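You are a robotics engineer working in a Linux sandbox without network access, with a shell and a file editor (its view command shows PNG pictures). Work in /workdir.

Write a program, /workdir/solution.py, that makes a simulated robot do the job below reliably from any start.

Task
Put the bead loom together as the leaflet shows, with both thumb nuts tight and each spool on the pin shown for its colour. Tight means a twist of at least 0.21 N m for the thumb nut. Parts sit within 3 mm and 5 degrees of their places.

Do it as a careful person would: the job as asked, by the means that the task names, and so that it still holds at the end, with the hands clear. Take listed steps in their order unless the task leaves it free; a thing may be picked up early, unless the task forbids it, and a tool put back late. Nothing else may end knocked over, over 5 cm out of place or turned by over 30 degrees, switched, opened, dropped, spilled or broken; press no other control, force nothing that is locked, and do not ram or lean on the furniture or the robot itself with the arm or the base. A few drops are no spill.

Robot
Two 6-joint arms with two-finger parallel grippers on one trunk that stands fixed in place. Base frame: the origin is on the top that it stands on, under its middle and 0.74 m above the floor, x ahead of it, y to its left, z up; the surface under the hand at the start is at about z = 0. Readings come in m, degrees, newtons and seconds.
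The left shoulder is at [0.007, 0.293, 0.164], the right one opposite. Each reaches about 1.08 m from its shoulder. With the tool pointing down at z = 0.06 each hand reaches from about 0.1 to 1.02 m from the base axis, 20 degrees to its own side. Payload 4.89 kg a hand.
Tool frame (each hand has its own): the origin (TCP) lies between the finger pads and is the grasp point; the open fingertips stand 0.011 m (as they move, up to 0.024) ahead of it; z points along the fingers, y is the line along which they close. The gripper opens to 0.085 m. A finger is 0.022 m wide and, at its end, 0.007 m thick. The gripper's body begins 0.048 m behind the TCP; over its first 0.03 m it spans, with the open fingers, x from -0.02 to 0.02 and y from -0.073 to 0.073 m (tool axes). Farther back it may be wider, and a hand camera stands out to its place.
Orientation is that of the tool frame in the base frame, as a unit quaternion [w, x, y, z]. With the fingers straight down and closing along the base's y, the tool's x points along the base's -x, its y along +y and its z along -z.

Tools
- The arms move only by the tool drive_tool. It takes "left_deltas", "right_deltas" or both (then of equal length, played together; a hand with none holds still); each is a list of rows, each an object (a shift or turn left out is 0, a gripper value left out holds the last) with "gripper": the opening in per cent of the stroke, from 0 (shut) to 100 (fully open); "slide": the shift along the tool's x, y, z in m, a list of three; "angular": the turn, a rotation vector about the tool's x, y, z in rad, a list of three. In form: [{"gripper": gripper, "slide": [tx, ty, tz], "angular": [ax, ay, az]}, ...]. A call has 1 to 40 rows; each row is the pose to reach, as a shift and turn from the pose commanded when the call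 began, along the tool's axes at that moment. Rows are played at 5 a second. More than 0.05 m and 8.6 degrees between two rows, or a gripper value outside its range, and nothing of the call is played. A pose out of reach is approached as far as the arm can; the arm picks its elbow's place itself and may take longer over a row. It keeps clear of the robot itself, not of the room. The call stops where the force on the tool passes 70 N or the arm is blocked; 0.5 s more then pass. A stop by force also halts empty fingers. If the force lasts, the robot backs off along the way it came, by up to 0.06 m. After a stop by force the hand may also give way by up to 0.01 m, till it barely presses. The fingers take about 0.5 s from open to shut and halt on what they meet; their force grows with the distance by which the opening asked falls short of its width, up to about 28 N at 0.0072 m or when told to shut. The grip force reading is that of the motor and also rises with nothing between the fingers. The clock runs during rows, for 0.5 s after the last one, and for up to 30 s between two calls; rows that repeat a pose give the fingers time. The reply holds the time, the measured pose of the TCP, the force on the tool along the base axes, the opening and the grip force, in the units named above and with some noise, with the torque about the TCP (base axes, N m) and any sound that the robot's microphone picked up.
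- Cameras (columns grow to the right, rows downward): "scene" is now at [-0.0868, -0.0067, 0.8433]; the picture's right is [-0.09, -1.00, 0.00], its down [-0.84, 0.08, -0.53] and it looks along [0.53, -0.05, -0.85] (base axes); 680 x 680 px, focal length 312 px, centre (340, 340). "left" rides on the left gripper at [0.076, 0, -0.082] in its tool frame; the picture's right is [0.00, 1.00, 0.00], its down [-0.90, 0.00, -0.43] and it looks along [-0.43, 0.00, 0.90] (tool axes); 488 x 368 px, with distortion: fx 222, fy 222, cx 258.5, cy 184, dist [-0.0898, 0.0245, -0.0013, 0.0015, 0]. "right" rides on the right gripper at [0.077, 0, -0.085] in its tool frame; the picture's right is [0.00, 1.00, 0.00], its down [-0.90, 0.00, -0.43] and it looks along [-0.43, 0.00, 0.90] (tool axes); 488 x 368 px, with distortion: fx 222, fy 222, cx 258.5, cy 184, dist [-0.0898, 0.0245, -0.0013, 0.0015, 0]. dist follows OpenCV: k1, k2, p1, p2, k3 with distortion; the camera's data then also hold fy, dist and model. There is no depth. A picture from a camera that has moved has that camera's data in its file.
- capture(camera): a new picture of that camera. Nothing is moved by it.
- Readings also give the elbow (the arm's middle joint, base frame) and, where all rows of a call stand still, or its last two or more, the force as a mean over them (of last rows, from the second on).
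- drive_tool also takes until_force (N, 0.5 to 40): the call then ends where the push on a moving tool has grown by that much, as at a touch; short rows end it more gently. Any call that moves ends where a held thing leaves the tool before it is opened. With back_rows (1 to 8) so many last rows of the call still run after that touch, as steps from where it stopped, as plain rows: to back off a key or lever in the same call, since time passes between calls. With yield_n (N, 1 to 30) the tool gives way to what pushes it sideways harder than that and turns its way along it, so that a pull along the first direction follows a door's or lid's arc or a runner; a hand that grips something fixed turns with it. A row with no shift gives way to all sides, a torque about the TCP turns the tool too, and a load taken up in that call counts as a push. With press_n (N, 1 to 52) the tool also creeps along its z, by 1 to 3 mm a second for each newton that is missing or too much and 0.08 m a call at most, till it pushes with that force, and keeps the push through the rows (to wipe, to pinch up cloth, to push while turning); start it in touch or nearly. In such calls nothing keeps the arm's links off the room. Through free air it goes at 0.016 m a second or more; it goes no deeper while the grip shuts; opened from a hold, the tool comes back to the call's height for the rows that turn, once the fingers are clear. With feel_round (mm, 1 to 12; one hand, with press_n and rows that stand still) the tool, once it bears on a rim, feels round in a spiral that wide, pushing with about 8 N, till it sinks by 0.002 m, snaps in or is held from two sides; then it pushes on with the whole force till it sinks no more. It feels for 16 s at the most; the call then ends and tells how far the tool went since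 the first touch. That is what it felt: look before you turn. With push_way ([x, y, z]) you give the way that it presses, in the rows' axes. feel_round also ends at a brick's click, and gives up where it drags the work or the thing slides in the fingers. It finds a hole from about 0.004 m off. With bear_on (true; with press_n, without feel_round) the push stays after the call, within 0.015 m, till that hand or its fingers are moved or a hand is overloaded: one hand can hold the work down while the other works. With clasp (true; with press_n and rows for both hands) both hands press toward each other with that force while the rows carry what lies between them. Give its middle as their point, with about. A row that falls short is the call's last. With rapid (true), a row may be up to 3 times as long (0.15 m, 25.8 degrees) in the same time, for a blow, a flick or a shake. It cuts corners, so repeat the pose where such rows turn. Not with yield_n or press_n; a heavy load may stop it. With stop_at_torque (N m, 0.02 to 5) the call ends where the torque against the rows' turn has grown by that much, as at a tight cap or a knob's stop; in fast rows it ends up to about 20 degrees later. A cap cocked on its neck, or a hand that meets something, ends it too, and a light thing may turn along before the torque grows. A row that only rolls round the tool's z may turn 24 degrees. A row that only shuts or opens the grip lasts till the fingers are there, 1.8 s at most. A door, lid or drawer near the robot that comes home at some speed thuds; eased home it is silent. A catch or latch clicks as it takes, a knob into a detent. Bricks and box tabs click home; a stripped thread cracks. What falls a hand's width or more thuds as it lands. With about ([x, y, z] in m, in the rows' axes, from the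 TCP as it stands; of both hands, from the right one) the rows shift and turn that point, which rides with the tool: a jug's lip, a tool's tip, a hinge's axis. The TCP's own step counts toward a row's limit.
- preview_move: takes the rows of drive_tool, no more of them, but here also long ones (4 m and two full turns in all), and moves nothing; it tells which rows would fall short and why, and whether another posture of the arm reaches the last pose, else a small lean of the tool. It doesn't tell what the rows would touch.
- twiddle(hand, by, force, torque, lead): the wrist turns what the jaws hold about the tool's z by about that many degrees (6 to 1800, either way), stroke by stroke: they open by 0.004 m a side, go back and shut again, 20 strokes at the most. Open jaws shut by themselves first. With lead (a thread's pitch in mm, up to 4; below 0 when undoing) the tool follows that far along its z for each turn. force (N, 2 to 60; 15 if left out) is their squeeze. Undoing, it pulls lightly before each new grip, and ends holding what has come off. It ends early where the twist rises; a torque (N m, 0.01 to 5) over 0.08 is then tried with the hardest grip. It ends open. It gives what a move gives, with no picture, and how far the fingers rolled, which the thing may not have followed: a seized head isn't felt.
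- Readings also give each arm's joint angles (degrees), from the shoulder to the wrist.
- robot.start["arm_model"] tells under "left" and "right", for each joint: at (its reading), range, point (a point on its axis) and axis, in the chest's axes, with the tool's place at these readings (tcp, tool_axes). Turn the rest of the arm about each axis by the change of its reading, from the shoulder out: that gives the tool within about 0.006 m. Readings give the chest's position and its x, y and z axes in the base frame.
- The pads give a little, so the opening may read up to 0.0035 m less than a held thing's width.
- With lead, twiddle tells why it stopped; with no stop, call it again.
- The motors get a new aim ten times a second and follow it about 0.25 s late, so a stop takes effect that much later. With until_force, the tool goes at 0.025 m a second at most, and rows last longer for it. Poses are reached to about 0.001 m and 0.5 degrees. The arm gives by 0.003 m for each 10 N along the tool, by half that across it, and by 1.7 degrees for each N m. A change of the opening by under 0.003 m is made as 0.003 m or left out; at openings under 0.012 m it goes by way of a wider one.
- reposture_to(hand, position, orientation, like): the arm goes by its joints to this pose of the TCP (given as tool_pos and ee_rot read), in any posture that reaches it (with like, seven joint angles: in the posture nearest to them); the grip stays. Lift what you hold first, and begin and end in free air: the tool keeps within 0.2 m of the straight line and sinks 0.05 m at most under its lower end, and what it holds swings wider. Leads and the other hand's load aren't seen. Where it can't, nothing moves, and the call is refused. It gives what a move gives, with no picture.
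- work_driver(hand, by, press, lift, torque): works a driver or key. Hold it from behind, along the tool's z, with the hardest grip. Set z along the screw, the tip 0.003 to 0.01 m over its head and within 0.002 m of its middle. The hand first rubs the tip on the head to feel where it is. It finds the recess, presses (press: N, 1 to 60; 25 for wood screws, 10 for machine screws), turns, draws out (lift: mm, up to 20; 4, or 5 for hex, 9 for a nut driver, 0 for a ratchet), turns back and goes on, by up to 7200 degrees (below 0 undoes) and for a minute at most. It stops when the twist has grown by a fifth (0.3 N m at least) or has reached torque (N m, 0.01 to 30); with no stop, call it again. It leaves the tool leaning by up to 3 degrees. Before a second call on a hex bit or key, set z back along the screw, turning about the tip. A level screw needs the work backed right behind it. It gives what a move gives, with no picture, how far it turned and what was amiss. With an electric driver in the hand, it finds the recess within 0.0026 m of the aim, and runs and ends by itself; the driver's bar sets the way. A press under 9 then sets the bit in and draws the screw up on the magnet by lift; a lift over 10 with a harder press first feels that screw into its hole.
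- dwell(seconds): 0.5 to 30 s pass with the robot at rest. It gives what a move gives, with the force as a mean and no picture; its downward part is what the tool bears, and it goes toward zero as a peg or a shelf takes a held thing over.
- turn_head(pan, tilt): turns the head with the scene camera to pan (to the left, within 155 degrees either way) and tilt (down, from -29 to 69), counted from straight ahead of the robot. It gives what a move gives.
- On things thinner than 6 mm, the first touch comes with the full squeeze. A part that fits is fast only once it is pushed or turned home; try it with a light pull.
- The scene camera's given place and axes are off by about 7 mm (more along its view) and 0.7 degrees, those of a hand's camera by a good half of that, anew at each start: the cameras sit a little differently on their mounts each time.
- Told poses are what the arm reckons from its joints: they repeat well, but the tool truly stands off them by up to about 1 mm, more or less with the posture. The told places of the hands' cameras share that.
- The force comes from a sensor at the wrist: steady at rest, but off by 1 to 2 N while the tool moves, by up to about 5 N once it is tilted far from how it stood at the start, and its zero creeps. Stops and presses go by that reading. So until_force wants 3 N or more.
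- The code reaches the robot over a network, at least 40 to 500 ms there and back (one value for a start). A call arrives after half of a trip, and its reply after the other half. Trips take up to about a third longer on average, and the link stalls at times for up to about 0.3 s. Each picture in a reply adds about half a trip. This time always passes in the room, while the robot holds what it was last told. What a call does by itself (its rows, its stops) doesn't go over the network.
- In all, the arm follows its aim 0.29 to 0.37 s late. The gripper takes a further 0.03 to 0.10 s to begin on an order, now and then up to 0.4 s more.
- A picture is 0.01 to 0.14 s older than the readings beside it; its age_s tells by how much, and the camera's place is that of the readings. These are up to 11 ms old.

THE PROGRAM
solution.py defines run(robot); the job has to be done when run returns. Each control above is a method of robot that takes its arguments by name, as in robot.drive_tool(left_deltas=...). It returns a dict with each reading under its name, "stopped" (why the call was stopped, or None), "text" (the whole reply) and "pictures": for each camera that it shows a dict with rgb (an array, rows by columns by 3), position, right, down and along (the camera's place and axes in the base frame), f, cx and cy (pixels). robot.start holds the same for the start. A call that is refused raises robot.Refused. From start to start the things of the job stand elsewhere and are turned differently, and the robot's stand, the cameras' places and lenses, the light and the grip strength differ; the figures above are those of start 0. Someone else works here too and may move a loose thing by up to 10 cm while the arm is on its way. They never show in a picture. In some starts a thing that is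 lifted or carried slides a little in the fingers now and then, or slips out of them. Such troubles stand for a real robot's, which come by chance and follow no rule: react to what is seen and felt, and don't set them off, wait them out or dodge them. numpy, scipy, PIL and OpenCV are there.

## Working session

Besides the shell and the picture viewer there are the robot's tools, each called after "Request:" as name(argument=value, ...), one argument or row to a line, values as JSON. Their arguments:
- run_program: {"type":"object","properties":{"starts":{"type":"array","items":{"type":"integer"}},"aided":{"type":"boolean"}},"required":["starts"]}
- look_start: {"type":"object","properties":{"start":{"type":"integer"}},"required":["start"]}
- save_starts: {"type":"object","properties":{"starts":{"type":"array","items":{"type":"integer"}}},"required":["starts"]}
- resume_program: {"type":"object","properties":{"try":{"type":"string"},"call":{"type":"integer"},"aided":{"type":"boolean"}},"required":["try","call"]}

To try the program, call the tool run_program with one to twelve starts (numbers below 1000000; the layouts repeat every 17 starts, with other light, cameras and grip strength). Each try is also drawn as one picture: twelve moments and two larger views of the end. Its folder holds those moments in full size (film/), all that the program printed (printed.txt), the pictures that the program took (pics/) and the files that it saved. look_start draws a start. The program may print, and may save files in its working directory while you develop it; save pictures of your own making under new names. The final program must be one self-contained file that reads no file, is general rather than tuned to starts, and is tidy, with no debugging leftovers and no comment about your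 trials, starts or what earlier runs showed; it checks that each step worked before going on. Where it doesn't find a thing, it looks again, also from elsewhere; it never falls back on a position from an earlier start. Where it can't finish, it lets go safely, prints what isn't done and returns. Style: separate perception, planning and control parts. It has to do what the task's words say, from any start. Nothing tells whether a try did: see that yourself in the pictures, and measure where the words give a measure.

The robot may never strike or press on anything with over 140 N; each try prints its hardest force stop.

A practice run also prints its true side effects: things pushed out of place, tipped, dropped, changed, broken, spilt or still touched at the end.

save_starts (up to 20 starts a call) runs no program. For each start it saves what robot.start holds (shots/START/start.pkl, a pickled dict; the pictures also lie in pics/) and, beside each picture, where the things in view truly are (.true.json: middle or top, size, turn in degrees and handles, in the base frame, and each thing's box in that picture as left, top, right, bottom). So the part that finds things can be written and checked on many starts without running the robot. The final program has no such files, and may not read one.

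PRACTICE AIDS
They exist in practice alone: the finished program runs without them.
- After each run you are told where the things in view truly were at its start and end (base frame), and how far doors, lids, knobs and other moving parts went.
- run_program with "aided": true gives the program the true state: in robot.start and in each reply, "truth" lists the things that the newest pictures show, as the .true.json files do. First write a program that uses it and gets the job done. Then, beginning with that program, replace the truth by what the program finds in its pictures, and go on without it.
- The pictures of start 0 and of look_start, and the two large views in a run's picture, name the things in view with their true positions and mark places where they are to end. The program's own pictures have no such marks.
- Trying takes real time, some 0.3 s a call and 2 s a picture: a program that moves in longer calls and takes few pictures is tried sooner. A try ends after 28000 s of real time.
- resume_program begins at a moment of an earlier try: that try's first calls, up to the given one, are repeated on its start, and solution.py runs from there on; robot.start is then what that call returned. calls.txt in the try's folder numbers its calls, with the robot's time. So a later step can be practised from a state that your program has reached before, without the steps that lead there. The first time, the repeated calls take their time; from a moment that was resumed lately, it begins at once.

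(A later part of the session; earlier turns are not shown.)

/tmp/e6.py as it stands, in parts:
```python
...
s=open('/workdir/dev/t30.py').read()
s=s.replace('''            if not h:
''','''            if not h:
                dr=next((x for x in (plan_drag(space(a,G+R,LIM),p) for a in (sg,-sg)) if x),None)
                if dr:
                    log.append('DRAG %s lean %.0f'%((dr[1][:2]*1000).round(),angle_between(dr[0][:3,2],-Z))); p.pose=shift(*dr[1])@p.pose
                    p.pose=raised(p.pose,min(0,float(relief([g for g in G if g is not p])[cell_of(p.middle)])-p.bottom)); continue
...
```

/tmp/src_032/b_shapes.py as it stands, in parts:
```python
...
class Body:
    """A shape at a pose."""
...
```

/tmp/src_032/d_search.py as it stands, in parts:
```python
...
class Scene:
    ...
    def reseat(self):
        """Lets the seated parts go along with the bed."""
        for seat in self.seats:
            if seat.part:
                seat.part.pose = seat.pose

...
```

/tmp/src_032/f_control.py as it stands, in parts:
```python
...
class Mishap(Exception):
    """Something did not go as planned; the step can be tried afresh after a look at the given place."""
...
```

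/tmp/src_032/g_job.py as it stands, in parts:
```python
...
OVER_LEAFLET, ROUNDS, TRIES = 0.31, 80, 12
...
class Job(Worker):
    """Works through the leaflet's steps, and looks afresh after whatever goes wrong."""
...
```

View /tmp/a.png

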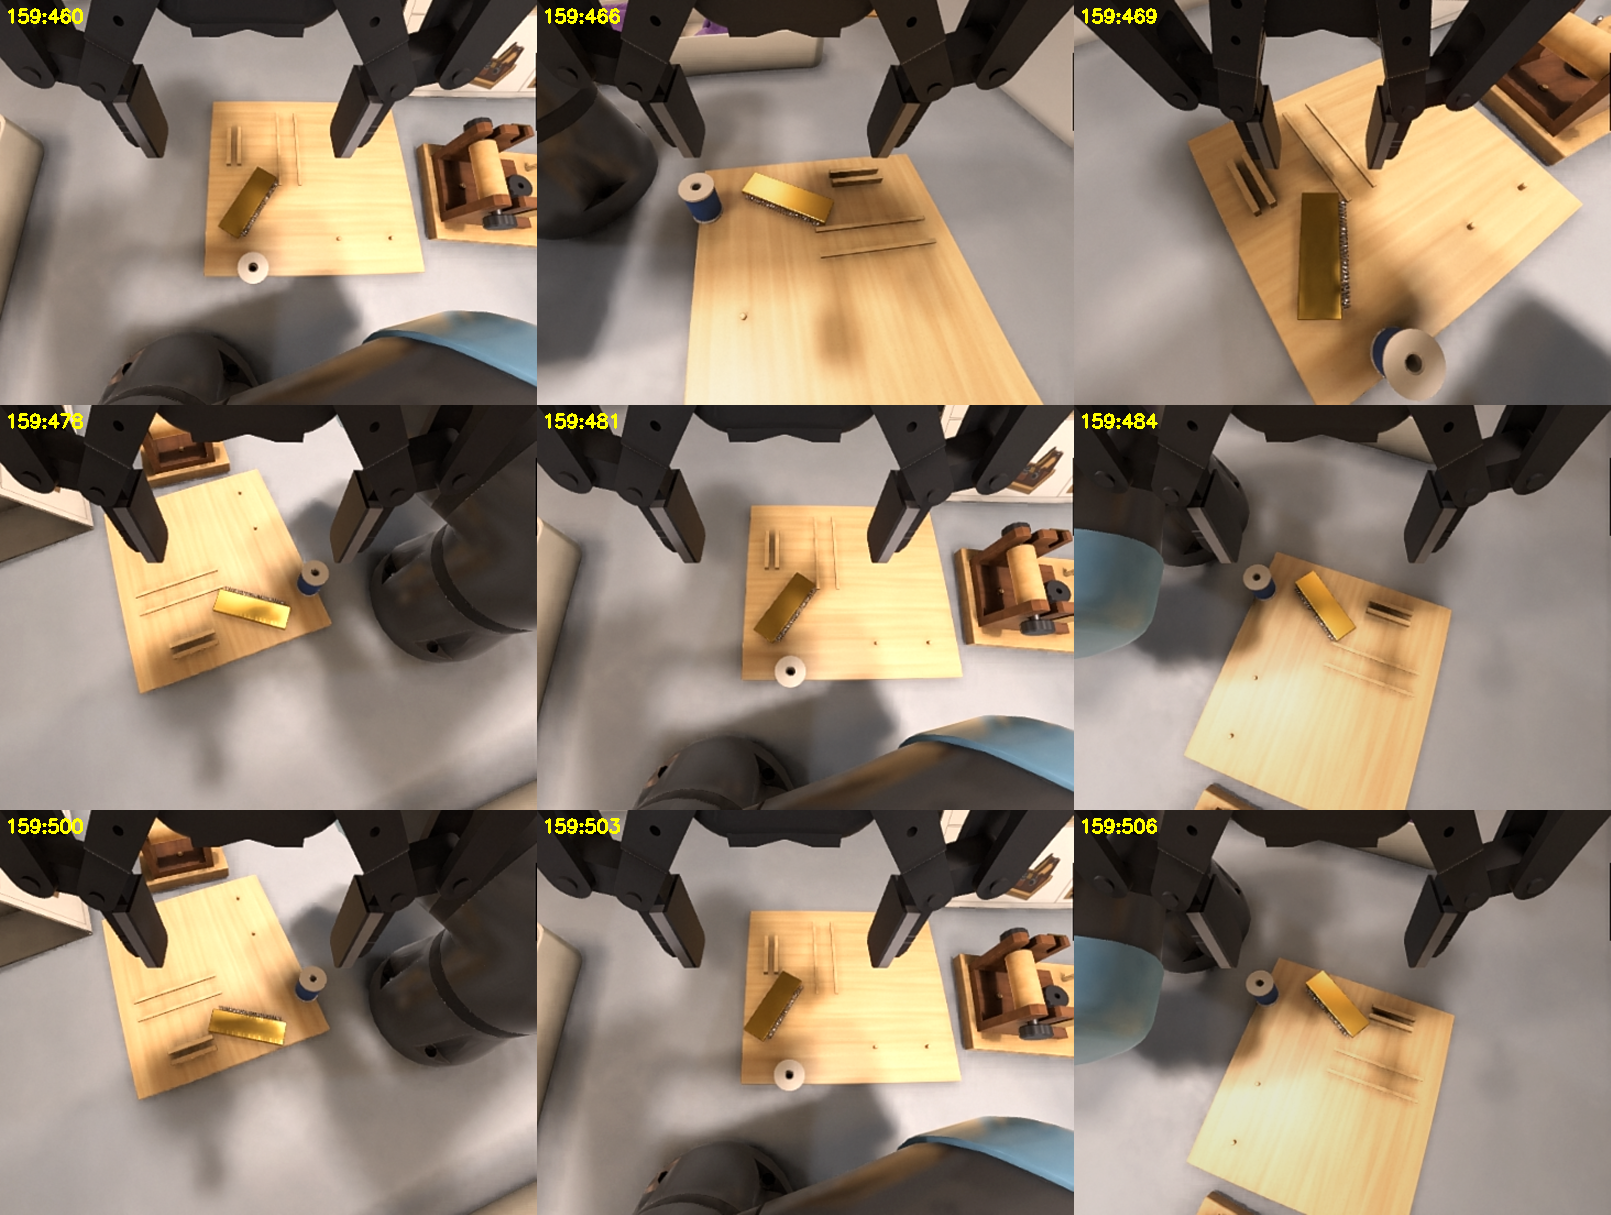

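```bash
cd /workdir; cat dev/trace.py; echo ------; cat dev/opt2.py; echo ------; grep -n "GRASPS" src/*.py; sed -n '/^Grasp = /,/^def plan_handover/p' src/e_plan.py | head -190
```

```text
# ---------------------------------------------------------------- dev trace (never in the final file)
import pickle, time, traceback
np.set_printoptions(precision=2, suppress=True, linewidth=250)
_LOG = open('trace.txt', 'w'); _S = dict(job=None, n=0, looks=[], truth=None, depth=0)
def _p(*a):
    j = _S['job']
    print('%3d %5.0f' % (_S['n'], j.link.readings['clock'] if j else 0), *a, file=_LOG, flush=True)
def _show(T): return "(%.1f,%.1f,%.1f y%.1f t%.1f)" % (*(T[:3, 3] * 1000), heading(T[:3, 0]), min(angle_between(T[:3, 2], Z), angle_between(T[:3, 2], -Z)))
def _d(a, b):
    d = difference(a, b); return '[%.2f %.2f %.2f|%.1f %.1f %.1f]' % (*(d[:3] * 1000), *np.degrees(d[3:]))
_call = Link.call
def _c(self, name, **k):
    _S['n'] += 1
    r = _call(self, name, **k)
    if name == 'capture': _S['truth'] = r.get('truth'); _S['pic'] = r['pictures'][k['camera']]
    if name == 'preview_move' and any('fall short' in x for x in r): _p('   PREVIEW', r['text'][:300].replace('\n', ' '))
    if 'feel_round' in k: _p('      FEEL', (r['stopped'] or '')[30:90], [l for l in r['text'].split('\n') if 'first touch' in l])
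    if name == 'drive_tool':
        snd = [l for l in r['text'].split('\n') if 'sound' in l or 'heard' in l]
        if snd: _p('   SOUND', snd)
    return r
Link.call = _c
_play = Arm.play
def _pl(self, poses, opening=None, **o):
    r = _play(self, poses, opening, **o); e = (self.pose[:3, 3] - self.aim[:3, 3]) * 1000
    _p('      play', self.side[0], len(poses), {k: v for k, v in o.items() if v}, _show(self.pose), 'e', e, 'F', np.array(self.reading('contact_force')), 'Tz %.2f' % self.reading('torque')[2], 'op %.1f' % (self.opening * 1000), (r[:14]+'..'+r[-60:]) if r else '')
    return r
Arm.play = _pl
_grip = Arm.grip
def _g(self, op):
    _grip(self, op); _p('      grip %.0f -> %.1f' % (op * 1000, self.opening * 1000), 'F', np.array(self.reading('contact_force')), self.reading('grasp_force'))
Arm.grip = _g
_look = Worker.look
def _l(self, arm):
    v = _look(self, arm); v.n = _S['n']
    _S['looks'].append(dict(n=v.n, side=arm.side, pic={k: x for k, x in _S['pic'].items() if k != 'rgb'}, tool=arm.pose, opening=arm.opening, mount=arm.mount.correction.copy(),
        blockers=[(b.kind, b.pose.copy()) for b in v.blockers[1:]], scene=[(b.kind, b.pose.copy()) for b in self.scene.visible] if self.scene else None,
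        load=arm.load and (arm.load.kind, arm.load.pose.copy()), truth=_S['truth'], caller=traceback.extract_stack()[-2].name))
    pickle.dump(_S['looks'], open('looks.pkl', 'wb'))
    return v
Worker.look = _l
_NAMES = dict(frame='end frame', nut='thumb nut', roller='warp roller', comb='spring comb', red='thread spool', blue='thread spool', dish='bead dish', bed='loom bed')
def _tr(b):
    ts = [t for t in _S['truth'] or [] if t['name'] == _NAMES.get(b.kind)]
    if not ts: return ''
    t = min(ts, key=lambda t: np.linalg.norm(t['centre'] - b.middle)); return 'TRUE-est %s yaw %s tilt %s' % (np.round((t['centre'] - b.middle) * 1000, 1), t['yaw'], t['tilt'])
_settle = settle
def settle(body, views, known, **k):
    b = body.pose.copy(); r = _settle(body, views, known, **k)
    if len(views) <= 2 or k: _p('   settle%d' % len(views), body.kind, '%.2f %d' % r, _d(b, body.pose), _show(body.pose), _tr(body))
    return r
_glance = glance
def glance(body, views, known, *a):
    r = _glance(body, views, known, *a)
    if r[0] < .6 and r[1] > 30: _p('   glance', body.kind, '%.2f %d' % r, _show(body.pose))
    return r
_find = find_part
def find_part(kind, surveys, known):
    b = _find(kind, surveys, known); _p('   find', kind, b and _show(b.pose), b and support([(o.search(2), o)[1] for o in (Outline(s.view, b, known) for s in surveys)])); return b
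_sight = Worker.sight
def _s(self, arm, seat):
    l = arm.load.pose.copy()
    try: _sight(self, arm, seat)
    finally:
        v = View(_S['pic'], arm.mount, [arm.hand]); held = arm.held; o = Outline(v, held, self.scene.visible + [held]); o.search(1.5)
        _p('   sight', held.kind, '%.2f/%d' % support([o]), 'load', _d(l, arm.load.pose), _tr(held))
_track = Scene.track
def _t(self, views, seat, others=()):
    b, h = self.bed.pose.copy(), seat.pose.copy(); r = _track(self, views, seat, others); K = self.visible + list(others)
    out = [(o.search(1.5), '%.2f/%d' % support([o]))[1] for o in (Outline(views[0], x, K) for x in [self.bed] + [f.part for f in self.steps[0] if f.part])]
    _p('   track', r, out, 'bed', _d(b, self.bed.pose), 'seat', _d(h, seat.pose), _tr(self.bed)); return r
Scene.track = _t
Worker.sight = _s
_plan = plan_transfer
def plan_transfer(space, part, seats, shunned):
    t = time.time(); r = _plan(space, part, seats, shunned)
    _p('  plan', part.kind, _show(part.pose), r and '-> %s cost %.1f g%.1f w%.0f take %s put %s op %.0f/%.0f' % (_show(r.seat.pose), r.cost, r.grasp.cost, r.grasp.width * 1000, _show(r.take.tool), _show(r.put.tool), r.take.opening * 1000, r.put.opening * 1000), '%.1fs' % (time.time() - t)); return r
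_OFF = 0.0
_lower = Worker.lower
def _lo(self, arm, goal, depth):
    a = np.random.default_rng(_S['n']).uniform(0, 6.28); off = _OFF * MM * np.array([np.cos(a), np.sin(a), 0]) * (_S.get('lo') is not arm.load); _S['lo'] = arm.load
    r = _lower(self, arm, shift(*off) @ goal, depth); _S['goal'] = goal
    _p('   lower', arm.load.kind, 'at', (arm.pose[:3, 3] - goal[:3, 3]) * 1000); return r
Worker.lower = _lo
_fr = Arm.press_down
def _f(self, force, rows, **o):
    z = self.pose[2, 3]; _fr(self, force, rows, **o); _p('   felt' if o else '   pressed', 'by %.1f' % ((z - self.pose[2, 3]) * 1000), 'F', np.array(self.reading('contact_force')), 'op %.1f' % (self.opening * 1000))
Arm.press_down = _f
_DROP, _FAST, _MODES = [], False, None
_fo = Arm.follow
def _fol(self, legs, opening=None):
    if self.load and self.load.kind in _DROP and len(legs) == 3 and len(legs[1]) > 5 and _S.get('may'):
        _S['may'] = False
        _DROP.remove(self.load.kind); k = int(len(legs[1]) * np.random.default_rng(_S['n'] + int(1e4 * self.pose[0, 3])).uniform(.1, 1)) + 1
        _fo(self, [legs[0], legs[1][:k]]); self.grip(self.opening + .012); self.grip_width = 0.0
        raise Mishap('DEV DROP ' + self.load.kind, self.pose[:3, 3])
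    _fo(self, legs, opening)
Arm.follow = _fol
_put = Worker.put
def _pu(self, arm, hold, seat):
    _S['may'] = seat.host is not None and angle_between(hold.tool[:3, 2], -Z) < 32
    _p('  put', seat.name, 'lean %.0f' % angle_between(hold.tool[:3, 2], -Z), _show(hold.body.pose))
    try: return _put(self, arm, hold, seat)
    finally: _S['may'] = False
Worker.put = _pu
_as = Job.assemble
def _a(self):
    if _MODES:
        kinds, drops = _MODES[int(1e4 * abs(self.link.robot.start['left_tool_pos'][0]) + 1e4 * abs(self.link.robot.start['right_tool_pos'][1])) % len(_MODES)]
        _DROP[:] = drops; _p('MODE', kinds)
        for seat in self.scene.seats: seat.tries = -12 if seat.kind in kinds else TRIES
    _as(self)
Job.assemble = _a
_so = Job.screw_on
def _sc(self, seat):
    if _FAST: seat.thread, seat.place = 0, raised(seat.place, seat.thread)
    else: _so(self, seat)
Job.screw_on = _sc
_wr = Worker.wring
def _w(self, arm, middle):
    r = _wr(self, arm, middle); t = self.link.robot.start.get('truth') and _call(self.link, 'capture', camera=arm.side)['truth']; _S['n'] += bool(t); y = ''
    if t:
        _S['looks'].append(dict(n=_S['n'], truth=t, scene=None))
        n = min((x for x in t if x['name'] == 'thumb nut'), key=lambda x: np.linalg.norm(x['centre'] - arm.pose[:3, 3])); b = [x['yaw'] for x in t if x['name'] == 'loom bed']
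        y = 'nut %d bed %s' % (n['yaw'], b)
    _p('   WRING', r and round(r, 2), y); return r
Worker.wring = _w
_mi = Mishap.__init__
def _m(self, what, place=None): _mi(self, what, place); _p('MISHAP', what[:200])
Mishap.__init__ = _m
def _wrap(cls, name):
    f = getattr(cls, name)
    def g(self, *a, **k):
        _p('##', name, *[x.name for x in a if isinstance(x, Seat)]); return f(self, *a, **k)
    setattr(cls, name, g)
for _n in ('fill', 'recover', 'review', 'spin_down', 'tighten', 'lay_aside', 'survey', 'stand_clear', 'check', 'hand_over', 'drag'): _wrap(Job, _n)
_ji = Job.__init__
def _j(self, robot): _ji(self, robot); _S['job'] = self
Job.__init__ = _j
_run = run
def run(robot):
    try: _run(robot)
    except Exception as e: _p('CRASH', traceback.format_exc()); print('CRASH', repr(e)[:100])
    finally: _p('END')
------
_gb = Job.get_bearings
def _gb2(self):
    _gb(self)
    for seat in self.scene.steps[1]:
        if seat.part is None and seat.host.part:
            seat.part = Body('nut', seat.pose); self.scene.parts = [p for p in self.scene.parts if p.kind != 'nut' or any(s.part is p for s in self.scene.seats)] + [seat.part]
        seat.tight = seat.part is not None
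    self.scene.reseat()
    print('seated', [s.name for s in self.scene.seats if s.part])
    if sum(s.part is not None for s in self.scene.seats) < 10: raise Mishap('dev: not all recognised')
Job.get_bearings = _gb2
ROUNDS = 8
------
src/e_plan.py:266:SPOOL_GRASPS = (pinches((0, 0, 0), Y, 27, (12, 5, -2), (0, 0, 18)) + pinches((0, 0, -14), Y, 27, (6,), (0, 0, 4), 3)
src/e_plan.py:268:GRASPS = {
src/e_plan.py:279:    "red": SPOOL_GRASPS, "blue": SPOOL_GRASPS,
src/e_plan.py:287:    grasp = GRASPS[kind][number]
src/e_plan.py:293:    space, symmetries, grasps = space.without(part), np.array(SYMMETRIES[part.kind]), GRASPS[part.kind]
src/e_plan.py:313:    symmetries, grasps = np.array(SYMMETRIES[body.kind]), GRASPS[body.kind]
src/e_plan.py:342:    spaces, grasps = [space.without(part) for space in spaces], GRASPS[part.kind]
Grasp = namedtuple("Grasp", "tool width cost")
Hold = namedtuple("Hold", "cost body tool opening")
Transfer = namedtuple("Transfer", "cost grasp take put seat")


def balls(start, end, radius):
    """A link as a row of balls (x, y, z, radius)."""
    count = 2 + int(np.linalg.norm(np.subtract(end, start)) / 0.025)
    return np.linspace([*start, radius], [*end, radius], count)


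def ball_gap(first, second):
    return float(np.min(np.linalg.norm(first[:, None, :3] - second[:, :3], axis=2) - first[:, 3:] - second[:, 3]))


MAST = np.r_[balls((0, 0, 0), (0, 0, 0.12), 0.05), balls((-0.04, 0, 0.15), (-0.07, 0, 0.7), 0.03)]


class Chain:
    """The kinematics of one arm. A posture is the swing, reach and height of the wrist, and its three bends."""

    def __init__(self, shoulder):
        self.shoulder, self.inward = shoulder, -np.sign(shoulder[1])

    def posture(self, pose):
        wrist = carry(pose, (0, 0, -WRIST_BACK)) - self.shoulder
        reach = np.sqrt(max(wrist[0] ** 2 + wrist[1] ** 2 - WRIST_OFFSET ** 2, 0))
        swing = heading(wrist) - heading((reach, self.inward * WRIST_OFFSET))
        bends = Rotation.from_matrix((turn(Z, -swing) @ pose @ turn(Y, 180))[:3, :3]).as_euler("YXZ", degrees=True)
        return np.r_[swing, reach, wrist[2], bends]

    def pose(self, posture):
        swing, reach, height, pitch, roll, spin = posture
        wrist = shift(*self.shoulder) @ turn(Z, swing) @ shift(reach, self.inward * WRIST_OFFSET, height)
        return wrist @ turn(Y, pitch) @ turn(X, roll) @ turn(Z, spin) @ turn(Y, 180) @ shift(0, 0, WRIST_BACK)

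    def links(self, pose):
        """The balls of the base with the upper arm, and of the forearm with the wrist; None if out of reach."""
        swing, reach, height, pitch, _, spin = self.posture(pose)
        across = self.inward * Y
        wrist = np.array([reach, self.inward * WRIST_OFFSET, height])
        corner = wrist - 0.1 * turn(Y, pitch)[:3, 0]
        span = np.hypot(corner[0], corner[2])
        cosine = (span ** 2 - UPPER_ARM ** 2 - FOREARM ** 2) / (2 * UPPER_ARM * FOREARM)
        if not np.cos(np.radians(ELBOW_LIMIT)) < cosine < 0.95 or abs(spin) > SPIN_LIMIT or reach < 0.06:
            return None
        lean = np.arctan2(corner[0], corner[2]) - np.arctan2(FOREARM * np.sqrt(1 - cosine ** 2), UPPER_ARM + FOREARM * cosine)
        elbow = UPPER_ARM * np.array([np.sin(lean), 0, np.cos(lean)])
        plane = shift(*self.shoulder) @ turn(Z, swing)
        flange = carry(inverse(plane) @ pose, (0, 0, -0.16))
        inner = np.r_[balls(-0.16 * Z, 0.02 * Z, 0.062), balls(0.04 * across, 0.158 * across, 0.06),
                      balls(0.138 * across, elbow + 0.138 * across, 0.052), balls(elbow - 0.03 * across, elbow + 0.1 * across, 0.06)]
        outer = np.r_[balls((elbow + corner - 0.12 * across) / 2, corner - 0.127 * across, 0.04),
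                      balls(corner - 0.14 * across, corner, 0.04), balls(corner, wrist, 0.04), balls(wrist, flange, 0.04)]
        return [np.c_[carry(plane, part[:, :3]), part[:, 3]] for part in (inner, outer)]

    def passes(self, poses):
        """Whether nearby poses are all in reach, with no end stop of the wrist between them."""
        return all(self.links(pose) for pose in poses) and np.ptp([self.posture(pose)[5] for pose in poses]) < 180


def line_of_poses(start, end, step=0.035, swing=7.5):
    """Evenly spaced poses on the straight way from start (left out) to end."""
    change = difference(start, end)
    count = int(np.ceil(max(np.linalg.norm(change[:3]) / step, np.degrees(np.linalg.norm(change[3:])) / swing, 1e-6)))
    return [nudged(start, change * k / count) for k in range(1, count + 1)]


class Space:
    """What one arm has to keep clear of: things, the robot itself, and the limits of the work area."""

    def __init__(self, chain, things, other_arm, limits):
        self.chain, self.things, self.limits = chain, things, limits
        self.fixed = np.concatenate([MAST, *other_arm])

    def without(self, *bodies):
        return Space(self.chain, [t for t in self.things if t not in bodies], [self.fixed[len(MAST):]], self.limits)

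    def room(self, body, limit):
        """The gap between a body and the things or the table."""
        limit = min(limit, body.bottom)
        for thing in self.things:
            limit = body.gap(thing, limit)
        return limit

    def elbow_room(self, pose, carried, limit=0.05):
        """The least gap round the arm's links, and between the robot and the bodies that the arm carries."""
        links = self.chain.links(pose)
        if links is None:
            return -1.0
        inner, outer = links
        robot = np.r_[inner, self.fixed]
        ends = np.r_[outer, np.c_[carry(pose, [(0, 0, 0), (0.09, 0, -0.11)]), (0.03, 0.02)]]
        limit = min(limit, ball_gap(outer, robot), ball_gap(inner, self.fixed), np.min(inner[:, 1] - 0.03 - self.limits[0, 1]),
                    np.min(self.limits[1] - ends[:, :3] - ends[:, 3:]), np.min(ends[:, :3] - ends[:, 3:] - self.limits[0]))
        for body in carried:
            limit = body.shape.gap(carry(inverse(body.pose), robot[:, :3]), limit, robot[:, 3])
        for thing in self.things:
            limit = thing.shape.gap(carry(inverse(thing.pose), outer[:, :3]), limit, outer[:, 3])
        return limit

    def route(self, start, goal, openings, load=None):
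        """Three legs of poses, up, across and down, that lead from start to goal; None if there are none.

        The opening changes on the way across. The load is a held body, with its pose in the tool frame.
        Longer ways stay above any loose part, wherever it may be.
        """
        headroom, widest = 0.014 if load else 0.028, max(openings)

        def carried(pose, opening):
            return [hand_at(pose, opening)] + ([load.moved(pose @ load.pose)] if load else [])

        def gaps(pose, opening):
            bodies = carried(pose, opening)
            return np.array([min(self.room(body, headroom) for body in bodies), self.elbow_room(pose, bodies, 0.03)])

        def clear(poses, opening, needed):
            return all(np.all(gaps(pose, opening) >= needed - MM) for pose in poses[1::3] + poses[::3] + poses[2::3])

        at_start, at_goal = gaps(start, openings[0]), gaps(goal, openings[1])
        margins = (2 * AMPLE, np.clip(min(at_start[1], at_goal[1]), LEAST_SELF_GAP, SELF_GAP + 0.003)), (TIGHT + MM, LEAST_SELF_GAP)
        first, last = self.chain.posture(start), self.chain.posture(goal)
        first[5] = np.clip(first[5], 0.1 - SPIN_LIMIT, SPIN_LIMIT - 0.1)
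        shares = np.linspace(0, 1, int(max(np.abs(last - first)[[0, 3, 4, 5]].max() / 10, distance(start, goal) / 0.02)) + 2)
        cramped = [np.linalg.norm((pose[:3, 3] - self.chain.shoulder)[:2]) < 0.25 for pose in (start, goal)]
        choices = itertools.product(np.arange(0, 0.25, 0.015), (0, -0.04, 0.04, -0.08, 0.08, 0.14), (0, 0.03, 0.06)[:1 + 2 * any(cramped)])
        lowest = min(start[2, 3], goal[2, 3])
        if np.linalg.norm((goal - start)[:2, 3]) > 0.03:
            lowest = max(lowest, *(CRUISING + pose[2, 3] - body.bottom for pose in (start, goal) for body in carried(pose, widest)))
        choices = sorted(choices, key=lambda choice: np.abs(choice) @ (1, 1.5, 0.5))
        for margin, (lift, bend, outward) in itertools.product(margins, choices):
            floor = lowest + lift
            if floor > 0.31:
                continue
            postures = first + shares[:, None] * (last - first)
            postures[:, 1] += bend * np.sin(np.pi * shares) + outward * np.interp(shares, (0, 1), cramped)
            across = [self.chain.pose(posture) for posture in postures]
            for pose, share in zip(across, shares):
                pose[2, 3] = max(floor, start[2, 3] + share * (goal[2, 3] - start[2, 3]))
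            up, down = line_of_poses(start, across[0], 0.015), line_of_poses(across[-1], goal, 0.015)
            if (clear(across, widest, np.array([headroom, margin[1]])) and clear(up, openings[0], np.minimum(at_start, margin))
                    and clear(down, openings[1], np.minimum(at_goal, margin))):
                return up, across, down
        return None

    def roomy(self, pose, gap):
        """Whether the arm with its open hand keeps that gap to everything."""
        hand = hand_at(pose, STROKE)
        return self.room(hand, gap) >= gap and self.elbow_room(pose, [hand], gap) >= gap

    def viewpoint(self, target, span, yaw, pitches=(-8, 8)):
        """A free pose from which the camera sees the target, from about that side; None if there is none.

        Where it is cramped, the camera aims a little towards the middle of the table.
        """
        inward = unit(np.r_[TABLE_MIDDLE - target[:2], 0])
        for aside, change, pitch in itertools.product((0, 0.25, 0.5), (0, 25, -25, 50, -50), pitches):
            pose = looking_at(target + aside * span * inward, span, yaw + change, pitch)
            if self.roomy(pose, 0.03):
                return pose
        return None

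    def lets_pass(self, bodies, offsets, rub=0.0015):
        """Whether bodies can be shifted by each of the offsets, just clear of what they lie on, and at most brush a thing."""
        def gap(body, thing, offset):
            return body.moved(shift(*(offset + SKIM * Z)) @ body.pose).gap(thing, 0.002)

        return all(gap(body, thing, offset) >= min(gap(body, thing, 0), 0.001) - rub
                   for body, thing in itertools.product(bodies, self.things) for offset in offsets)

    def way_out(self, bodies):
        """The least shift aside after which bodies can rise past whatever overhangs them."""
        asides = [np.zeros(3)] + [size * spin[:3, 0] for size in (0.008, 0.016, 0.03) for spin in spins(Z, 45)]
        rises = np.linspace(0 * Z, 0.7 * CRUISING * Z, 11)
        return next((aside for aside in asides if self.lets_pass(bodies, [aside / 2, *(aside + rises)])), asides[0])

    def hold(self, body, grasp, rise):
        """The hand at a grasp of the body, with room to come, to go, and to rise with it; None if it has no such room."""
        tool = body.pose @ grasp.tool
        stops = tool, withdrawn(tool, STANDOFF), raised(tool, rise)
        if not self.chain.passes(stops):
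            return None
        shut = min(self.room(hand_at(pose, grasp.width), AMPLE) for pose in (tool, raised(tool, rise / 2)))
        if shut < TIGHT:
            return None
        options = []
        for margin in (0.008, 0.005, 0.003):
            opening = min(grasp.width + 2 * margin, STROKE)
            gap = min(self.room(hand_at(withdrawn(tool, back), opening), shut) for back in (0, 0.02, STANDOFF))
            options.append((min(gap, 0.7 * margin), gap, opening))
```

```bash
cd /workdir; sed -n 440,480p runs/033_start159/calls.txt | tr '\n' ';'; echo; sed -n '/^class Arm/,$p' src/f_control.py
```

```text
440 916.5 s preview_move;441 919.6 s drive_tool;442 920.0 s capture;443 921.7 s drive_tool;444 924.7 s drive_tool;445 926.9 s drive_tool;446 928.5 s drive_tool;447 930.4 s drive_tool;448 930.8 s preview_move;449 932.4 s drive_tool;450 935.4 s drive_tool;451 935.7 s capture;452 936.2 s preview_move;453 939.8 s drive_tool;454 940.1 s capture;455 940.6 s preview_move;456 945.0 s drive_tool;457 945.3 s capture;458 954.5 s preview_move;459 957.3 s drive_tool;460 958.7 s drive_tool;461 962.6 s drive_tool;462 966.6 s drive_tool;463 968.6 s drive_tool;464 969.0 s preview_move;465 971.0 s drive_tool;466 971.3 s capture;467 971.8 s preview_move;468 975.4 s drive_tool;469 975.7 s capture;470 976.2 s preview_move;471 979.7 s drive_tool;472 980.0 s capture;473 987.9 s preview_move;474 992.9 s drive_tool;475 993.2 s capture;476 993.8 s preview_move;477 996.8 s drive_tool;478 997.2 s capture;479 999.0 s drive_tool;480 1002.1 s drive_tool;
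class Arm:
    """One arm with its gripper and camera.

    Its load is the part that it holds, with its pose in the tool frame. It shuns the grips that have been tried in vain.
    """

    def __init__(self, link, side):
        self.link, self.side, self.mount = link, side, Mount()
        shoulder = np.add(link.readings["chest position"], link.readings["arm_model"][side]["point"][0])
        self.chain, self.aim, self.load, self.grip_width = Chain(shoulder), self.pose, None, 0.0
        self.outward, self.shunned = -self.chain.inward, []
        self.collar = Body("collar", shift(*shoulder[:2], 0))
        self.park = hand_pose((0.36, 0.38 * self.outward, 0.28))

    def reading(self, name):
        return self.link.readings[f"{self.side}_{name}"]

    @property
    def pose(self):
        pose = shift(*self.reading("tool_pos"))
        pose[:3, :3] = Rotation.from_quat(np.roll(self.reading("ee_rot"), -1)).as_matrix()
        return pose

    @property
    def opening(self):
        return self.reading("opening")

    @property
    def hand(self):
        return hand_at(self.pose, self.opening)

    @property
    def shoulder(self):
        swing = self.chain.posture(self.pose)[0]
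        return Body("shoulder", flat_pose(*self.chain.shoulder[:2], 0, swing + 90 + 90 * self.outward))

    @property
    def held(self):
        return self.load.moved(self.pose @ self.load.pose)

    @property
    def holding(self):
        return self.load is not None and abs(self.opening - self.grip_width) < min(0.005, 0.7 * self.grip_width)

    @property
    def downward(self):
        """Straight down, in the axes of the commanded pose."""
        return (-self.aim[2, :3]).tolist()

    def rows(self, poses, opening=None):
        gripper = {} if opening is None else {"gripper": float(np.clip(100 * opening / STROKE, 0, 100))}
        steps = [np.zeros(6)]
        for pose in poses:
            step = difference(self.aim, pose)
            if np.linalg.norm(step[3:] - steps[-1][3:]) > np.pi:
                step[3:] -= 2 * np.pi * unit(step[3:])
            steps.append(step)
        return {f"{self.side}_deltas": [{"slide": step[:3].tolist(), "angular": step[3:].tolist(), **gripper} for step in steps[1:]]}

    def play(self, poses, opening=None, **options):
        """Drives through the poses and keeps track of the commanded one. Returns why it was stopped, if it was."""
        for first in range(0, len(poses), 40):
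            way = poses[first:first + 40]
            stopped = self.link.call("drive_tool", **self.rows(way, opening), **options)["stopped"]
            aim, reached = way[-1], self.pose
            if stopped:
                fine = [p for a, b in zip([self.aim] + way, way) for p in [a] + line_of_poses(a, b, 0.2 * MM, 0.2)]
                aim = min(fine, key=lambda pose: mismatch(pose, reached))
            if "press_n" in options:
                aim = aim @ shift(0, 0, difference(aim, reached)[2])
            astray = mismatch(aim, reached) > 12 * MM
            self.aim = reached if astray else nudged(aim, 0.5 * difference(aim, reached))
            if stopped or astray:
                return stopped or "fell short"
        return None

    def move(self, poses, opening=None, **options):
        """Drives through poses in free air."""
        stopped = self.play(poses, opening, **options)
        if stopped:
            raise Mishap(f"the {self.side} arm was stopped: {stopped}", self.pose[:3, 3])

    def slide(self, pose, opening=None, step=0.03):
        self.move(line_of_poses(self.aim, pose, step) + [pose], opening)

    def follow(self, legs, opening=None):
        """Drives along a route, halting at its corners; briskly where the hand is empty. The fingers open only once it is up."""
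        if opening and opening > self.opening + 0.003 and distance(self.aim, legs[0][-1]) > 0.005:
            self.follow(legs[:1])
            legs = legs[1:]
        pace = (0.035, 7.5) if self.load else (0.06, 18)
        poses = [self.aim]
        for leg in legs:
            if mismatch(poses[-1], leg[-1]) > 0.1 * MM:
                poses += thinned(poses[-1], leg, *pace) + [leg[-1]]
        self.move(poses[1:] + [poses[-1]], opening, rapid=not self.load)

    def allowing_for_sag(self, pose):
        """What to command so as to reach the pose, if the arm goes on missing its aim as it does now."""
        return pose @ inverse(self.pose) @ self.aim

    def feel_to(self, pose, force, step):
        """Goes straight to a pose, unless it meets that force on the way. Returns by how much it fell short."""
        self.play(line_of_poses(self.aim, self.allowing_for_sag(pose), step), until_force=force)
        return distance(self.pose, pose)

    def press_down(self, force, rows, **options):
        """Bears straight down with a steady force."""
        self.link.call("drive_tool", **self.rows([self.aim] * rows), press_n=force, push_way=self.downward, **options)
        self.aim = self.pose

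    def grip(self, opening):
        self.link.call("drive_tool", **{f"{self.side}_deltas": [{"gripper": float(np.clip(100 * opening / STROKE, 0, 100))}]})

    def reaches(self, poses):
        """Whether the robot itself finds the way through the poses open."""
        reply = self.link.call("preview_move", **self.rows(thinned(self.aim, poses, 0.08, 30)[:40]))
        return not any("fall short" in key for key in reply)

    def look(self, blockers):
        picture = self.link.call("capture", camera=self.side)["pictures"][self.side]
        return View(picture, self.mount, [self.hand, *blockers])
```

```bash
cd /workdir; sed -n '/^            options.append((min(gap, 0.7/,$p' src/e_plan.py; cat > dev/opt3.py <<'EOF'
_gb = Job.get_bearings
def _gb2(self):
    _gb(self)
    for seat in self.scene.steps[1]:
        if seat.part is None and seat.host.part:
            seat.part = Body('nut', seat.pose); self.scene.parts = [p for p in self.scene.parts if p.kind != 'nut' or any(s.part is p for s in self.scene.seats)] + [seat.part]
        seat.tight = seat.part is not None
    self.scene.reseat()
    print('seated', [s.name for s in self.scene.seats if s.part])
    if sum(s.part is not None for s in self.scene.seats) < 6: raise Mishap('dev: not all recognised')
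    for seat in self.scene.seats:
        if seat.kind != 'comb': seat.tries = TRIES
Job.get_bearings = _gb2
ROUNDS = 4
EOF
cat dev/tr.sh; cat dev/build.sh; sed -n 405,440p runs/033_start159/calls.txt | tr '\n' ';'; cat runs/033_start159/pics/460_left.json | head -c 600
```

```text
            options.append((min(gap, 0.7 * margin), gap, opening))
            if gap >= shut:
                break
        _, gap, opening = max(options)
        if gap < TIGHT:
            return None
        bend_room = min(self.elbow_room(pose, [hand_at(pose, opening)], 0.034) for pose in stops)
        if bend_room < SELF_GAP or self.elbow_room(raised(tool, CRUISING), [], SELF_GAP) < LEAST_SELF_GAP:
            return None
        cost = 5 * (1 - gap / AMPLE) ** 2 + 12 * (1 - bend_room / 0.034) ** 2 + 0.4 * (self.chain.posture(tool)[5] / SPIN_LIMIT) ** 2
        return Hold(cost + lean_cost(tool), body, tool, opening)

    def best_hold(self, body, grasp, rise, budget, shunned=()):
        """The cheapest hold, if one is within the budget, among the turns under which the body looks the same."""
        poses = body.pose @ np.array(SYMMETRIES[body.kind])
        costs, best = lean_cost(poses @ grasp.tool), None
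        for index in np.argsort(costs):
            if costs[index] + 0.3 > budget:
                break
            hold = self.hold(body.moved(poses[index]), grasp, rise)
            if hold:
                cost = hold.cost + sum(3 if np.linalg.norm(difference(pose, hold.tool) / spread(12, 25)) < 1 else 1
                                       for pose in shunned if distance(pose, hold.tool) < 0.03)
                if cost < budget:
                    budget, best = cost, hold._replace(cost=cost)
        return best


def looking_at(target, span, yaw, pitch):
    pose = hand_pose((0, 0, 0), yaw, pitch)
    return shift(*(target - carry(pose @ CAMERA_IN_TOOL, span * Z))) @ pose


def lean_cost(tools):
    lean = np.degrees(np.arccos(np.clip(-tools[..., 2, 2], -1, 1)))
    return np.where(lean < 62, (lean / 25) ** 2, np.inf)


def pinches(centre, axis, width, bites, patch, cost=0.0, offsets=(0,)):
    """The grasps that close along an axis of a part, from all round, and get a fair hold on a patch of it.

    A bite is how far the tips pass the centre, an offset how far the middle of the pads misses it sideways.
    The patch is given by its half sizes about the centre.
    """
    across = shift(*np.multiply(centre, MM)) @ inverse(rest(axis, 0, 0).turn) @ turn(X, 90)
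    spots = (centre + np.stack(np.meshgrid(*[np.linspace(-half, half, 1 + 2 * int(half)) for half in patch]), -1).reshape(-1, 3)) * MM
    tip, grasps = tip_reach(width * MM), []
    for spin, (rank, bite), offset in itertools.product(spins(Y, 15), enumerate(bites), offsets):
        tool = across @ spin @ shift(offset * MM, 0, bite * MM - tip)
        seen = carry(inverse(tool), spots)
        covered = seen[(np.abs(seen[:, 0]) < 0.0105) & (seen[:, 2] < tip - 0.5 * MM)]
        if len(covered) and np.linalg.norm(np.ptp(covered, axis=0)) > 0.0055:
            grasps += [Grasp(tool @ flip, width * MM, cost + 0.35 * rank) for flip in spins(Z, 180)]
    return grasps


def along_part(centres, *arguments, cost=0.0):
    """Pinches at several places, each dearer than the first by its distance from it."""
    return [grasp for centre in centres
            for grasp in pinches(centre, *arguments, cost + 0.05 * np.linalg.norm(np.subtract(centre, centres[0])))]


SPOOL_GRASPS = (pinches((0, 0, 0), Y, 27, (12, 5, -2), (0, 0, 18)) + pinches((0, 0, -14), Y, 27, (6,), (0, 0, 4), 3)
                + pinches((0, 0, 0), Z, 36, (8, 3), (9, 9, 0), 5))
GRASPS = {
    "frame": [grasp for side in (-1, 1) for grasp in (pinches((7, 38 * side, 54), Y, 12, (11, 4), (9, 0, 16))
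                                                      + pinches((30, 37 * side, 50), Y, 10, (9,), (20, 0, 16), 0.9)
                                                      + pinches((24, 37 * side, 35), X, 52, (10, 2), (0, 5, 20), 5))]
    + pinches((-25, 0, 5), Z, 10, (5, -10), (25, 40, 0), 6),
    "nut": pinches((0, 0, 11), Y, 27.6, (7, 4, 1), (0, 0, 5)) + pinches((0, 0, 11), Y, 27.6, (5, 2.2), (0, 0, 5), 3, (-8, 8))
    + pinches((0, 0, 8), Z, 16, (7, -3), (7, 7, 0), 5),
    "roller": along_part([(0, y, 0) for y in (0, -14, 14)], X, 22, (7.5, 4.5), (0, 16, 0))
    + along_part([(0, y, 0) for y in (-54, 54)], X, 23, (7.5, 4.5), (0, 3, 0), cost=3),
    "comb": along_part([(0, y, 18) for y in (0, -12, 12, -24, 24)], X, 5.6, (6, 2), (0, 16, 8))
    + along_part([(0, y, 15.7) for y in (0, -14, 14, -28, 28, -40, 40)], Z, 31.4, (1.2,), (0, 12, 0), cost=3),
    "red": SPOOL_GRASPS, "blue": SPOOL_GRASPS,
    "dish": pinches((0, 0, 10), Y, 47.7, (3, 0, -3), (0, 0, 10)) + pinches((0, 0, 10), Z, 20, (0,), (20, 20, 0), 6)
    + pinches((0, 21, 15), Y, 5.6, (5, 2.5), (3, 0, 5), 4)}


@functools.lru_cache(maxsize=None)
def fits_hand(kind, number):
    """Whether nothing but the pads meets the part in one of its grasps."""
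    grasp = GRASPS[kind][number]
    return hand_at(grasp.tool, min(grasp.width + 0.008, STROKE)).gap(Body(kind, np.eye(4)), 0.002) > 0.0008


def plan_transfer(space, part, seats, shunned):
    """The best way to take the part and to set it down in one of the seats, in all of which it lies the same way up."""
    space, symmetries, grasps = space.without(part), np.array(SYMMETRIES[part.kind]), GRASPS[part.kind]
    least = [[lean_cost(pose @ symmetries @ grasp.tool).min() for pose in (part.pose, seats[0].pose)] for grasp in grasps]
    bounds = np.sum(least, 1) + [grasp.cost for grasp in grasps]
    budget, best = 28.0, None
    for number in np.argsort(bounds):
        grasp = grasps[number]
        if bounds[number] + 0.3 > budget:
            break
        take = fits_hand(part.kind, number) and space.best_hold(part, grasp, LIFT, budget - grasp.cost - least[number][1], shunned)
        for rank, seat in enumerate(seats if take else ()):
            spent = grasp.cost + take.cost + 0.15 * rank
            put = space.best_hold(part.moved(seat.pose), grasp, seat.depth + HOVER, budget - spent)
            if put:
                budget = spent + put.cost
                best = Transfer(budget, grasp, take, put, seat)
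    return best


def leaning_order(body):
    """The numbers of the grasps that suit a body as it lies, the most promising first."""
    symmetries, grasps = np.array(SYMMETRIES[body.kind]), GRASPS[body.kind]
    costs = np.array([lean_cost(body.pose @ symmetries @ grasp.tool).min() + grasp.cost for grasp in grasps])
    return (number for number in np.argsort(costs)[:np.isfinite(costs).sum()] if fits_hand(body.kind, number))


def hands_apart(first, second):
    """Whether two hands can hold a part at once, and can each open and draw back while the other holds it."""
    return all(hand_at(still.tool, still.width).gap(hand_at(withdrawn(moving.tool, back), min(moving.width + 0.012, STROKE)), AMPLE) > 0.0025
               for still, moving in ((first, second), (second, first)) for back in (0, 0.025))


def meeting(spaces, part, grasps):
    """A pose of the part in mid air at which two arms hold it, each coming from its own side; None if there is none."""
    first, second = (grasp.tool[:3, 2] for grasp in grasps)
    across = unit(second - first) * -spaces[0].chain.inward
    ahead = unit(np.cross(first + second + 0.01 * grasps[0].tool[:3, 0], across))
    level = np.eye(4)
    level[:3, :3] = ahead, across, np.cross(ahead, across)
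    for tilt, roll, yaw in itertools.product((0, 25, -25), (0, -30, 30, -60, 60), (0, 25, -25)):
        pose = shift(*MEETING_POINT) @ turn(Z, yaw) @ turn(X, tilt) @ turn(Y, roll) @ level @ shift(*-part.shape.bounds.mean(0))
        ways = [(pose @ grasp.tool, withdrawn(pose @ grasp.tool, PARTING)) for grasp in grasps]
        if all(np.all(np.abs(space.chain.posture(stops[0])[3:5] - (13, 0)) < (48, 60)) and space.chain.passes(stops)
               and all(space.roomy(stop, 0.025) for stop in stops) for space, stops in zip(spaces, ways)):
            return pose
    return None


def plan_handover(spaces, part, seats, shunned):
    """Two transfers that turn a part over: one arm takes it, and the other takes it from that one and sets it down."""
    spaces, grasps = [space.without(part) for space in spaces], GRASPS[part.kind]
    takes = ((grasps[n], spaces[0].best_hold(part, grasps[n], LIFT, 20, shunned)) for n in leaning_order(part))
    takes = sorted(itertools.islice((entry for entry in takes if entry[1]), 24), key=lambda entry: entry[0].cost + entry[1].cost)
    onward = [grasps[n] for n in itertools.islice(leaning_order(part.moved(seats[0].pose)), 40)]
    symmetries = SYMMETRIES[part.kind][::3 if len(SYMMETRIES[part.kind]) > 2 else 1]
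    seats = sorted(seats, key=lambda seat: spaces[1].chain.inward * seat.pose[1, 3] > 0)
    for (first, take), plain, symmetry in itertools.product(takes, onward, symmetries):
        second = plain._replace(tool=symmetry @ plain.tool)
        if angle_between(first.tool[:3, 2], second.tool[:3, 2]) < 70 or not hands_apart(first, second):
            continue
        pose = meeting(spaces, part, (first, second))
        for seat in seats if pose is not None else ():
            put = spaces[1].best_hold(part.moved(seat.pose), second, HOVER, 8)
            if put and spaces[1].route(pose @ second.tool, raised(put.tool, HOVER), (second.width,) * 2, part.moved(inverse(second.tool))):
                given, taken = (Hold(0, part.moved(pose), pose @ g.tool, min(g.width + 0.012, STROKE)) for g in (first, second))
                return Transfer(take.cost, first, take, given, None), Transfer(put.cost, second, taken, put, seat)
    return None


def open_ground(things):
    """For each cell of the chart, its height, and how far the bare table or a bare board reaches all round it."""
    heights = relief(things)
    taken = (heights > (BOARD_TOP + 1) * MM) | (cv2.dilate(heights, np.ones((3, 3))) > heights + MM) | ~in_work_area(CHART)
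    taken |= CHART[..., 0] > min(thing.pose[0, 3] for thing in things if thing.kind == "leaflet") - 0.015
    return heights, CELL * cv2.distanceTransform((~taken).astype(np.uint8), cv2.DIST_L2, 5)


def free_spots(things, near):
    """Roomy places that the arms reach with ease, the best first."""
    heights, room = open_ground(things)
    from_robot = np.minimum(np.linalg.norm(CHART, axis=2), from_shoulders(CHART) - 0.03)
    merit = np.minimum(room, 0.06) - 2 * heights - 0.04 * np.linalg.norm(CHART - near[:2], axis=2) - 0.6 * np.maximum(0.23 - from_robot, 0)
    merit = np.where((room > 0.028) & (np.abs(CHART[..., 1]) < 0.42), merit, -np.inf)
    spots = []
    while len(spots) < 5 and np.isfinite(merit.max()):
        index = np.unravel_index(np.argmax(merit), merit.shape)
        spots.append(np.r_[CHART[index], heights[index]])
        merit[np.linalg.norm(CHART - CHART[index], axis=2) < 0.1] = -np.inf
    return spots


def stopovers(body, things):
    """Seats in which to lay a part so as to take it afresh, grouped by its way up: the most upright first.

    Where it is not upright, it may be let go from just above the ground, which leaves more room for the fingers.
    """
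    things = [thing for thing in things if thing is not body]

    def free(option):
        option = option.moved(raised(option.pose, 0.003))
        return all(option.gap(thing, 0.012) >= (0.002 if thing.kind == "board" else 0.012) for thing in things)

    ways = [way for way in RESTS[body.kind] if np.abs(way.turn[2]).max() > 0.99 and way.turn[2, 2] > body.pose[2, 2] - 0.5]
    spots, groups = free_spots(things + [body], body.middle), []
    for way in sorted(ways, key=lambda way: -round(way.turn[2, 2])):
        laid = [resting(body.kind, turn(Z, yaw) @ way.turn, spot, spot[2] + 0.0035 * (way.turn[2, 2] < 0.5))
                for spot in spots for yaw in range(0, way.yaw_span or 1, 45)]
        groups.append([Seat(body.name, body.kind, None, option.pose) for option in laid if free(option)])
    return [group for group in groups if group]


def plan_drag(space, part):
    """A pose in which the shut fingertips bear on a part, and shifts that lead it more into the open; None if there are none.

    The way may first run along the part's length, out of a gap. On a board, which has small pegs, it stays short.
    """
    space, skin = space.without(part), carry(part.pose, part.shape.skin)
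    room = np.minimum(open_ground([thing for thing in space.things if thing.kind != "hand"])[1], 0.035)

    def merit(way):
        rooms = room[cell_of(skin + way[-1])]
        return np.mean(rooms) + np.min(rooms) - 0.06 * np.sum(np.linalg.norm(np.diff(way, axis=0), axis=1))

    def fingers_on(point, yaw, pitch):
        hand = hand_at(hand_pose((0, 0, 0), yaw, pitch), 0)
        tips = carry(hand.pose, hand.shape.skin)
        return shift(*(point - tips[tips[:, 2] < hand.bottom + MM].mean(0))) @ hand.pose

    def free(pose):
        hand = hand_at(pose, 0)
        return space.room(hand, TIGHT) >= TIGHT and space.elbow_room(pose, [hand], SELF_GAP) >= SELF_GAP

    tops = skin[skin[:, 2] > skin[:, 2].max() - 1.2 * MM]
    point = np.r_[part.middle[:2] if part.kind == "comb" else tops[:, :2].mean(0), tops[:, 2].max()]
    hollow = part.kind == "dish" and part.pose[2, 2] > 0.9
    if hollow:
        point = carry(part.pose, DISH_FLOOR * MM * Z)
    tools = [tool for pitch, yaw in itertools.product((0, 15, -15) if hollow else (0, 20, -20, 40, -40), range(0, 360, 30))
             for tool in [fingers_on(point, yaw, pitch)] if free(tool) and free(withdrawn(tool, STANDOFF))]
    along, on_board = turn(Z, heading(part.pose[:3, 1])), bool(abs(part.bottom - BOARD_TOP * MM) < 0.003)
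    starts = [np.zeros((1, 3))]
    for run in () if on_board else (-0.04, 0.04, -0.07, 0.07):
        runs = (np.linspace(0 * Z, run * (along @ turn(Z, angle))[:3, 0], 5) for angle in (0, 4, -4, 8, -8))
        starts += itertools.islice((start for start in runs if space.lets_pass([part], start, 0.003)), 1)
    ways = [np.r_[start[:-1], start[-1] + np.linspace(0 * Z, size * (along @ spin)[:3, 0], 7)]
            for start in starts for size in (0.012, 0.025, 0.045, 0.07)[:4 - on_board] for spin in spins(Z, 15)]
    for way in sorted((way for way in ways if merit(way) > merit(starts[0]) + 0.004), key=merit, reverse=True):
        for tool in tools if space.lets_pass([part], way, 0.003) else ():
            if all(free(shift(*step) @ tool) for step in way) and free(withdrawn(shift(*way[-1]) @ tool, STANDOFF)):
                return tool, way
    return None
#!/bin/bash
# tr.sh run_start [from call] [to call] : condensed trace
awk -v a=${2:-0} -v b=${3:-99999} '($1+0>=a && $1+0<=b) || $1 !~ /^[0-9]+$/' /workdir/runs/$1/trace.txt | grep -v -e "  play " -e " find " -e "  grip " | sed -e 's/TRUE-est/T/; s/  */ /g' | cut -c1-${W:-190}
#!/bin/bash
# build.sh [extra file appended]
cd /workdir; cat src/*.py $@ > solution.py; python3 -c "import ast;ast.parse(open('/workdir/solution.py').read())" && wc -l solution.py
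405 855.0 s drive_tool;406 856.8 s drive_tool;407 857.2 s preview_move;408 859.2 s drive_tool;409 859.5 s capture;410 860.1 s preview_move;411 864.5 s drive_tool;412 864.8 s capture;413 865.3 s preview_move;414 868.9 s drive_tool;415 869.2 s capture;416 874.5 s preview_move;417 878.9 s drive_tool;418 879.2 s capture;419 879.7 s preview_move;420 882.9 s drive_tool;421 883.2 s capture;422 884.9 s drive_tool;423 887.9 s drive_tool;424 889.3 s drive_tool;425 891.5 s drive_tool;426 893.5 s drive_tool;427 893.8 s preview_move;428 895.4 s drive_tool;429 897.8 s drive_tool;430 898.1 s capture;431 898.6 s preview_move;432 902.2 s drive_tool;433 902.5 s capture;434 903.0 s preview_move;435 907.5 s drive_tool;436 907.8 s capture;437 913.6 s preview_move;438 915.6 s drive_tool;439 915.9 s capture;440 916.5 s preview_move;{"position": [0.1924, 0.356, 0.2678], "right": [0.0027, 1.0, 0.0008], "down": [0.9541, -0.0028, 0.2994], "along": [0.2994, -0.0001, -0.9541], "f": 222.0, "cx": 258.5, "cy": 184.0, "fy": 222.0, "dist": [-0.0898, 0.0245, -0.0013, 0.0015, 0], "model": "radial", "age_s": 0.035}
```

```bash
cd /workdir; cp solution.py /tmp/solution_033_final.py; dev/build.sh dev/trace.py dev/opt3.py
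```

```text
2453 solution.py
```

Request:
resume_program(
  try="033_start159",
  call=415,
  aided=true,
)

```text
start 159: the program ran to its end; ended at 956 s after 43 calls; force stops 0; side effects: none; picture: runs/034_start159/film.png
truly, at the start (base frame, m): loom bed middle [0.268, -0.026, 0.024], turned -94.0 degrees; end frame middle [0.335, 0.222, 0.044], turned 0.0 degrees; warp roller middle [0.335, 0.314, 0.021], turned -90.0 degrees; spring comb middle [0.335, 0.38, 0.025], turned -90.0 degrees; end frame middle [0.359, -0.281, 0.044], turned -81.0 degrees; warp roller middle [0.335, -0.384, 0.021], turned -90.0 degrees; spring comb middle [0.335, -0.45, 0.025], turned -90.0 degrees; thread spool middle [0.226, -0.353, 0.027], turned -102.0 degrees; bead dish middle [0.229, -0.422, 0.019], turned -90.0 degrees; thumb nut middle [0.207, -0.242, 0.017], turned -127.0 degrees; leaflet middle [0.529, -0.032, 0.133], turned -89.0 degrees; parts board middle [0.295, -0.36, 0.009], turned -90.0 degrees; parts board middle [0.295, 0.29, 0.009], turned -90.0 degrees
truly, at the end (base frame, m): loom bed middle [0.27, -0.026, 0.024], turned -95.0 degrees; end frame middle [0.281, 0.088, 0.053], turned 84.0 degrees; warp roller middle [0.283, 0.12, 0.068], turned -96.0 degrees; spring comb middle [0.27, 0.356, 0.012], turned -130.0 degrees; thread spool middle [0.198, 0.354, 0.027], turned 172.0 degrees; end frame middle [0.26, -0.141, 0.053], turned -95.0 degrees; warp roller middle [0.257, -0.173, 0.068], turned -95.0 degrees; spring comb middle [0.335, -0.45, 0.025], turned -90.0 degrees; thread spool middle [0.226, -0.353, 0.027], turned -102.0 degrees; bead dish middle [0.229, -0.422, 0.019], turned -90.0 degrees; thumb nut middle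 [0.278, 0.058, 0.036], turned 101.0 degrees; thumb nut middle [0.263, -0.111, 0.036], turned -98.0 degrees; parts board middle [0.295, -0.36, 0.009], turned -90.0 degrees; parts board middle [0.3, 0.285, 0.009], turned -90.0 degrees; leaflet middle [0.529, -0.032, 0.133], turned -89.0 degrees
seated ['left end frame', 'right end frame', 'left thumb nut', 'right thumb nut', 'right roller']
Giving up: dev: not all recognised.
Not done: left roller, left comb, right comb, red spool, blue spool, bead dish
```

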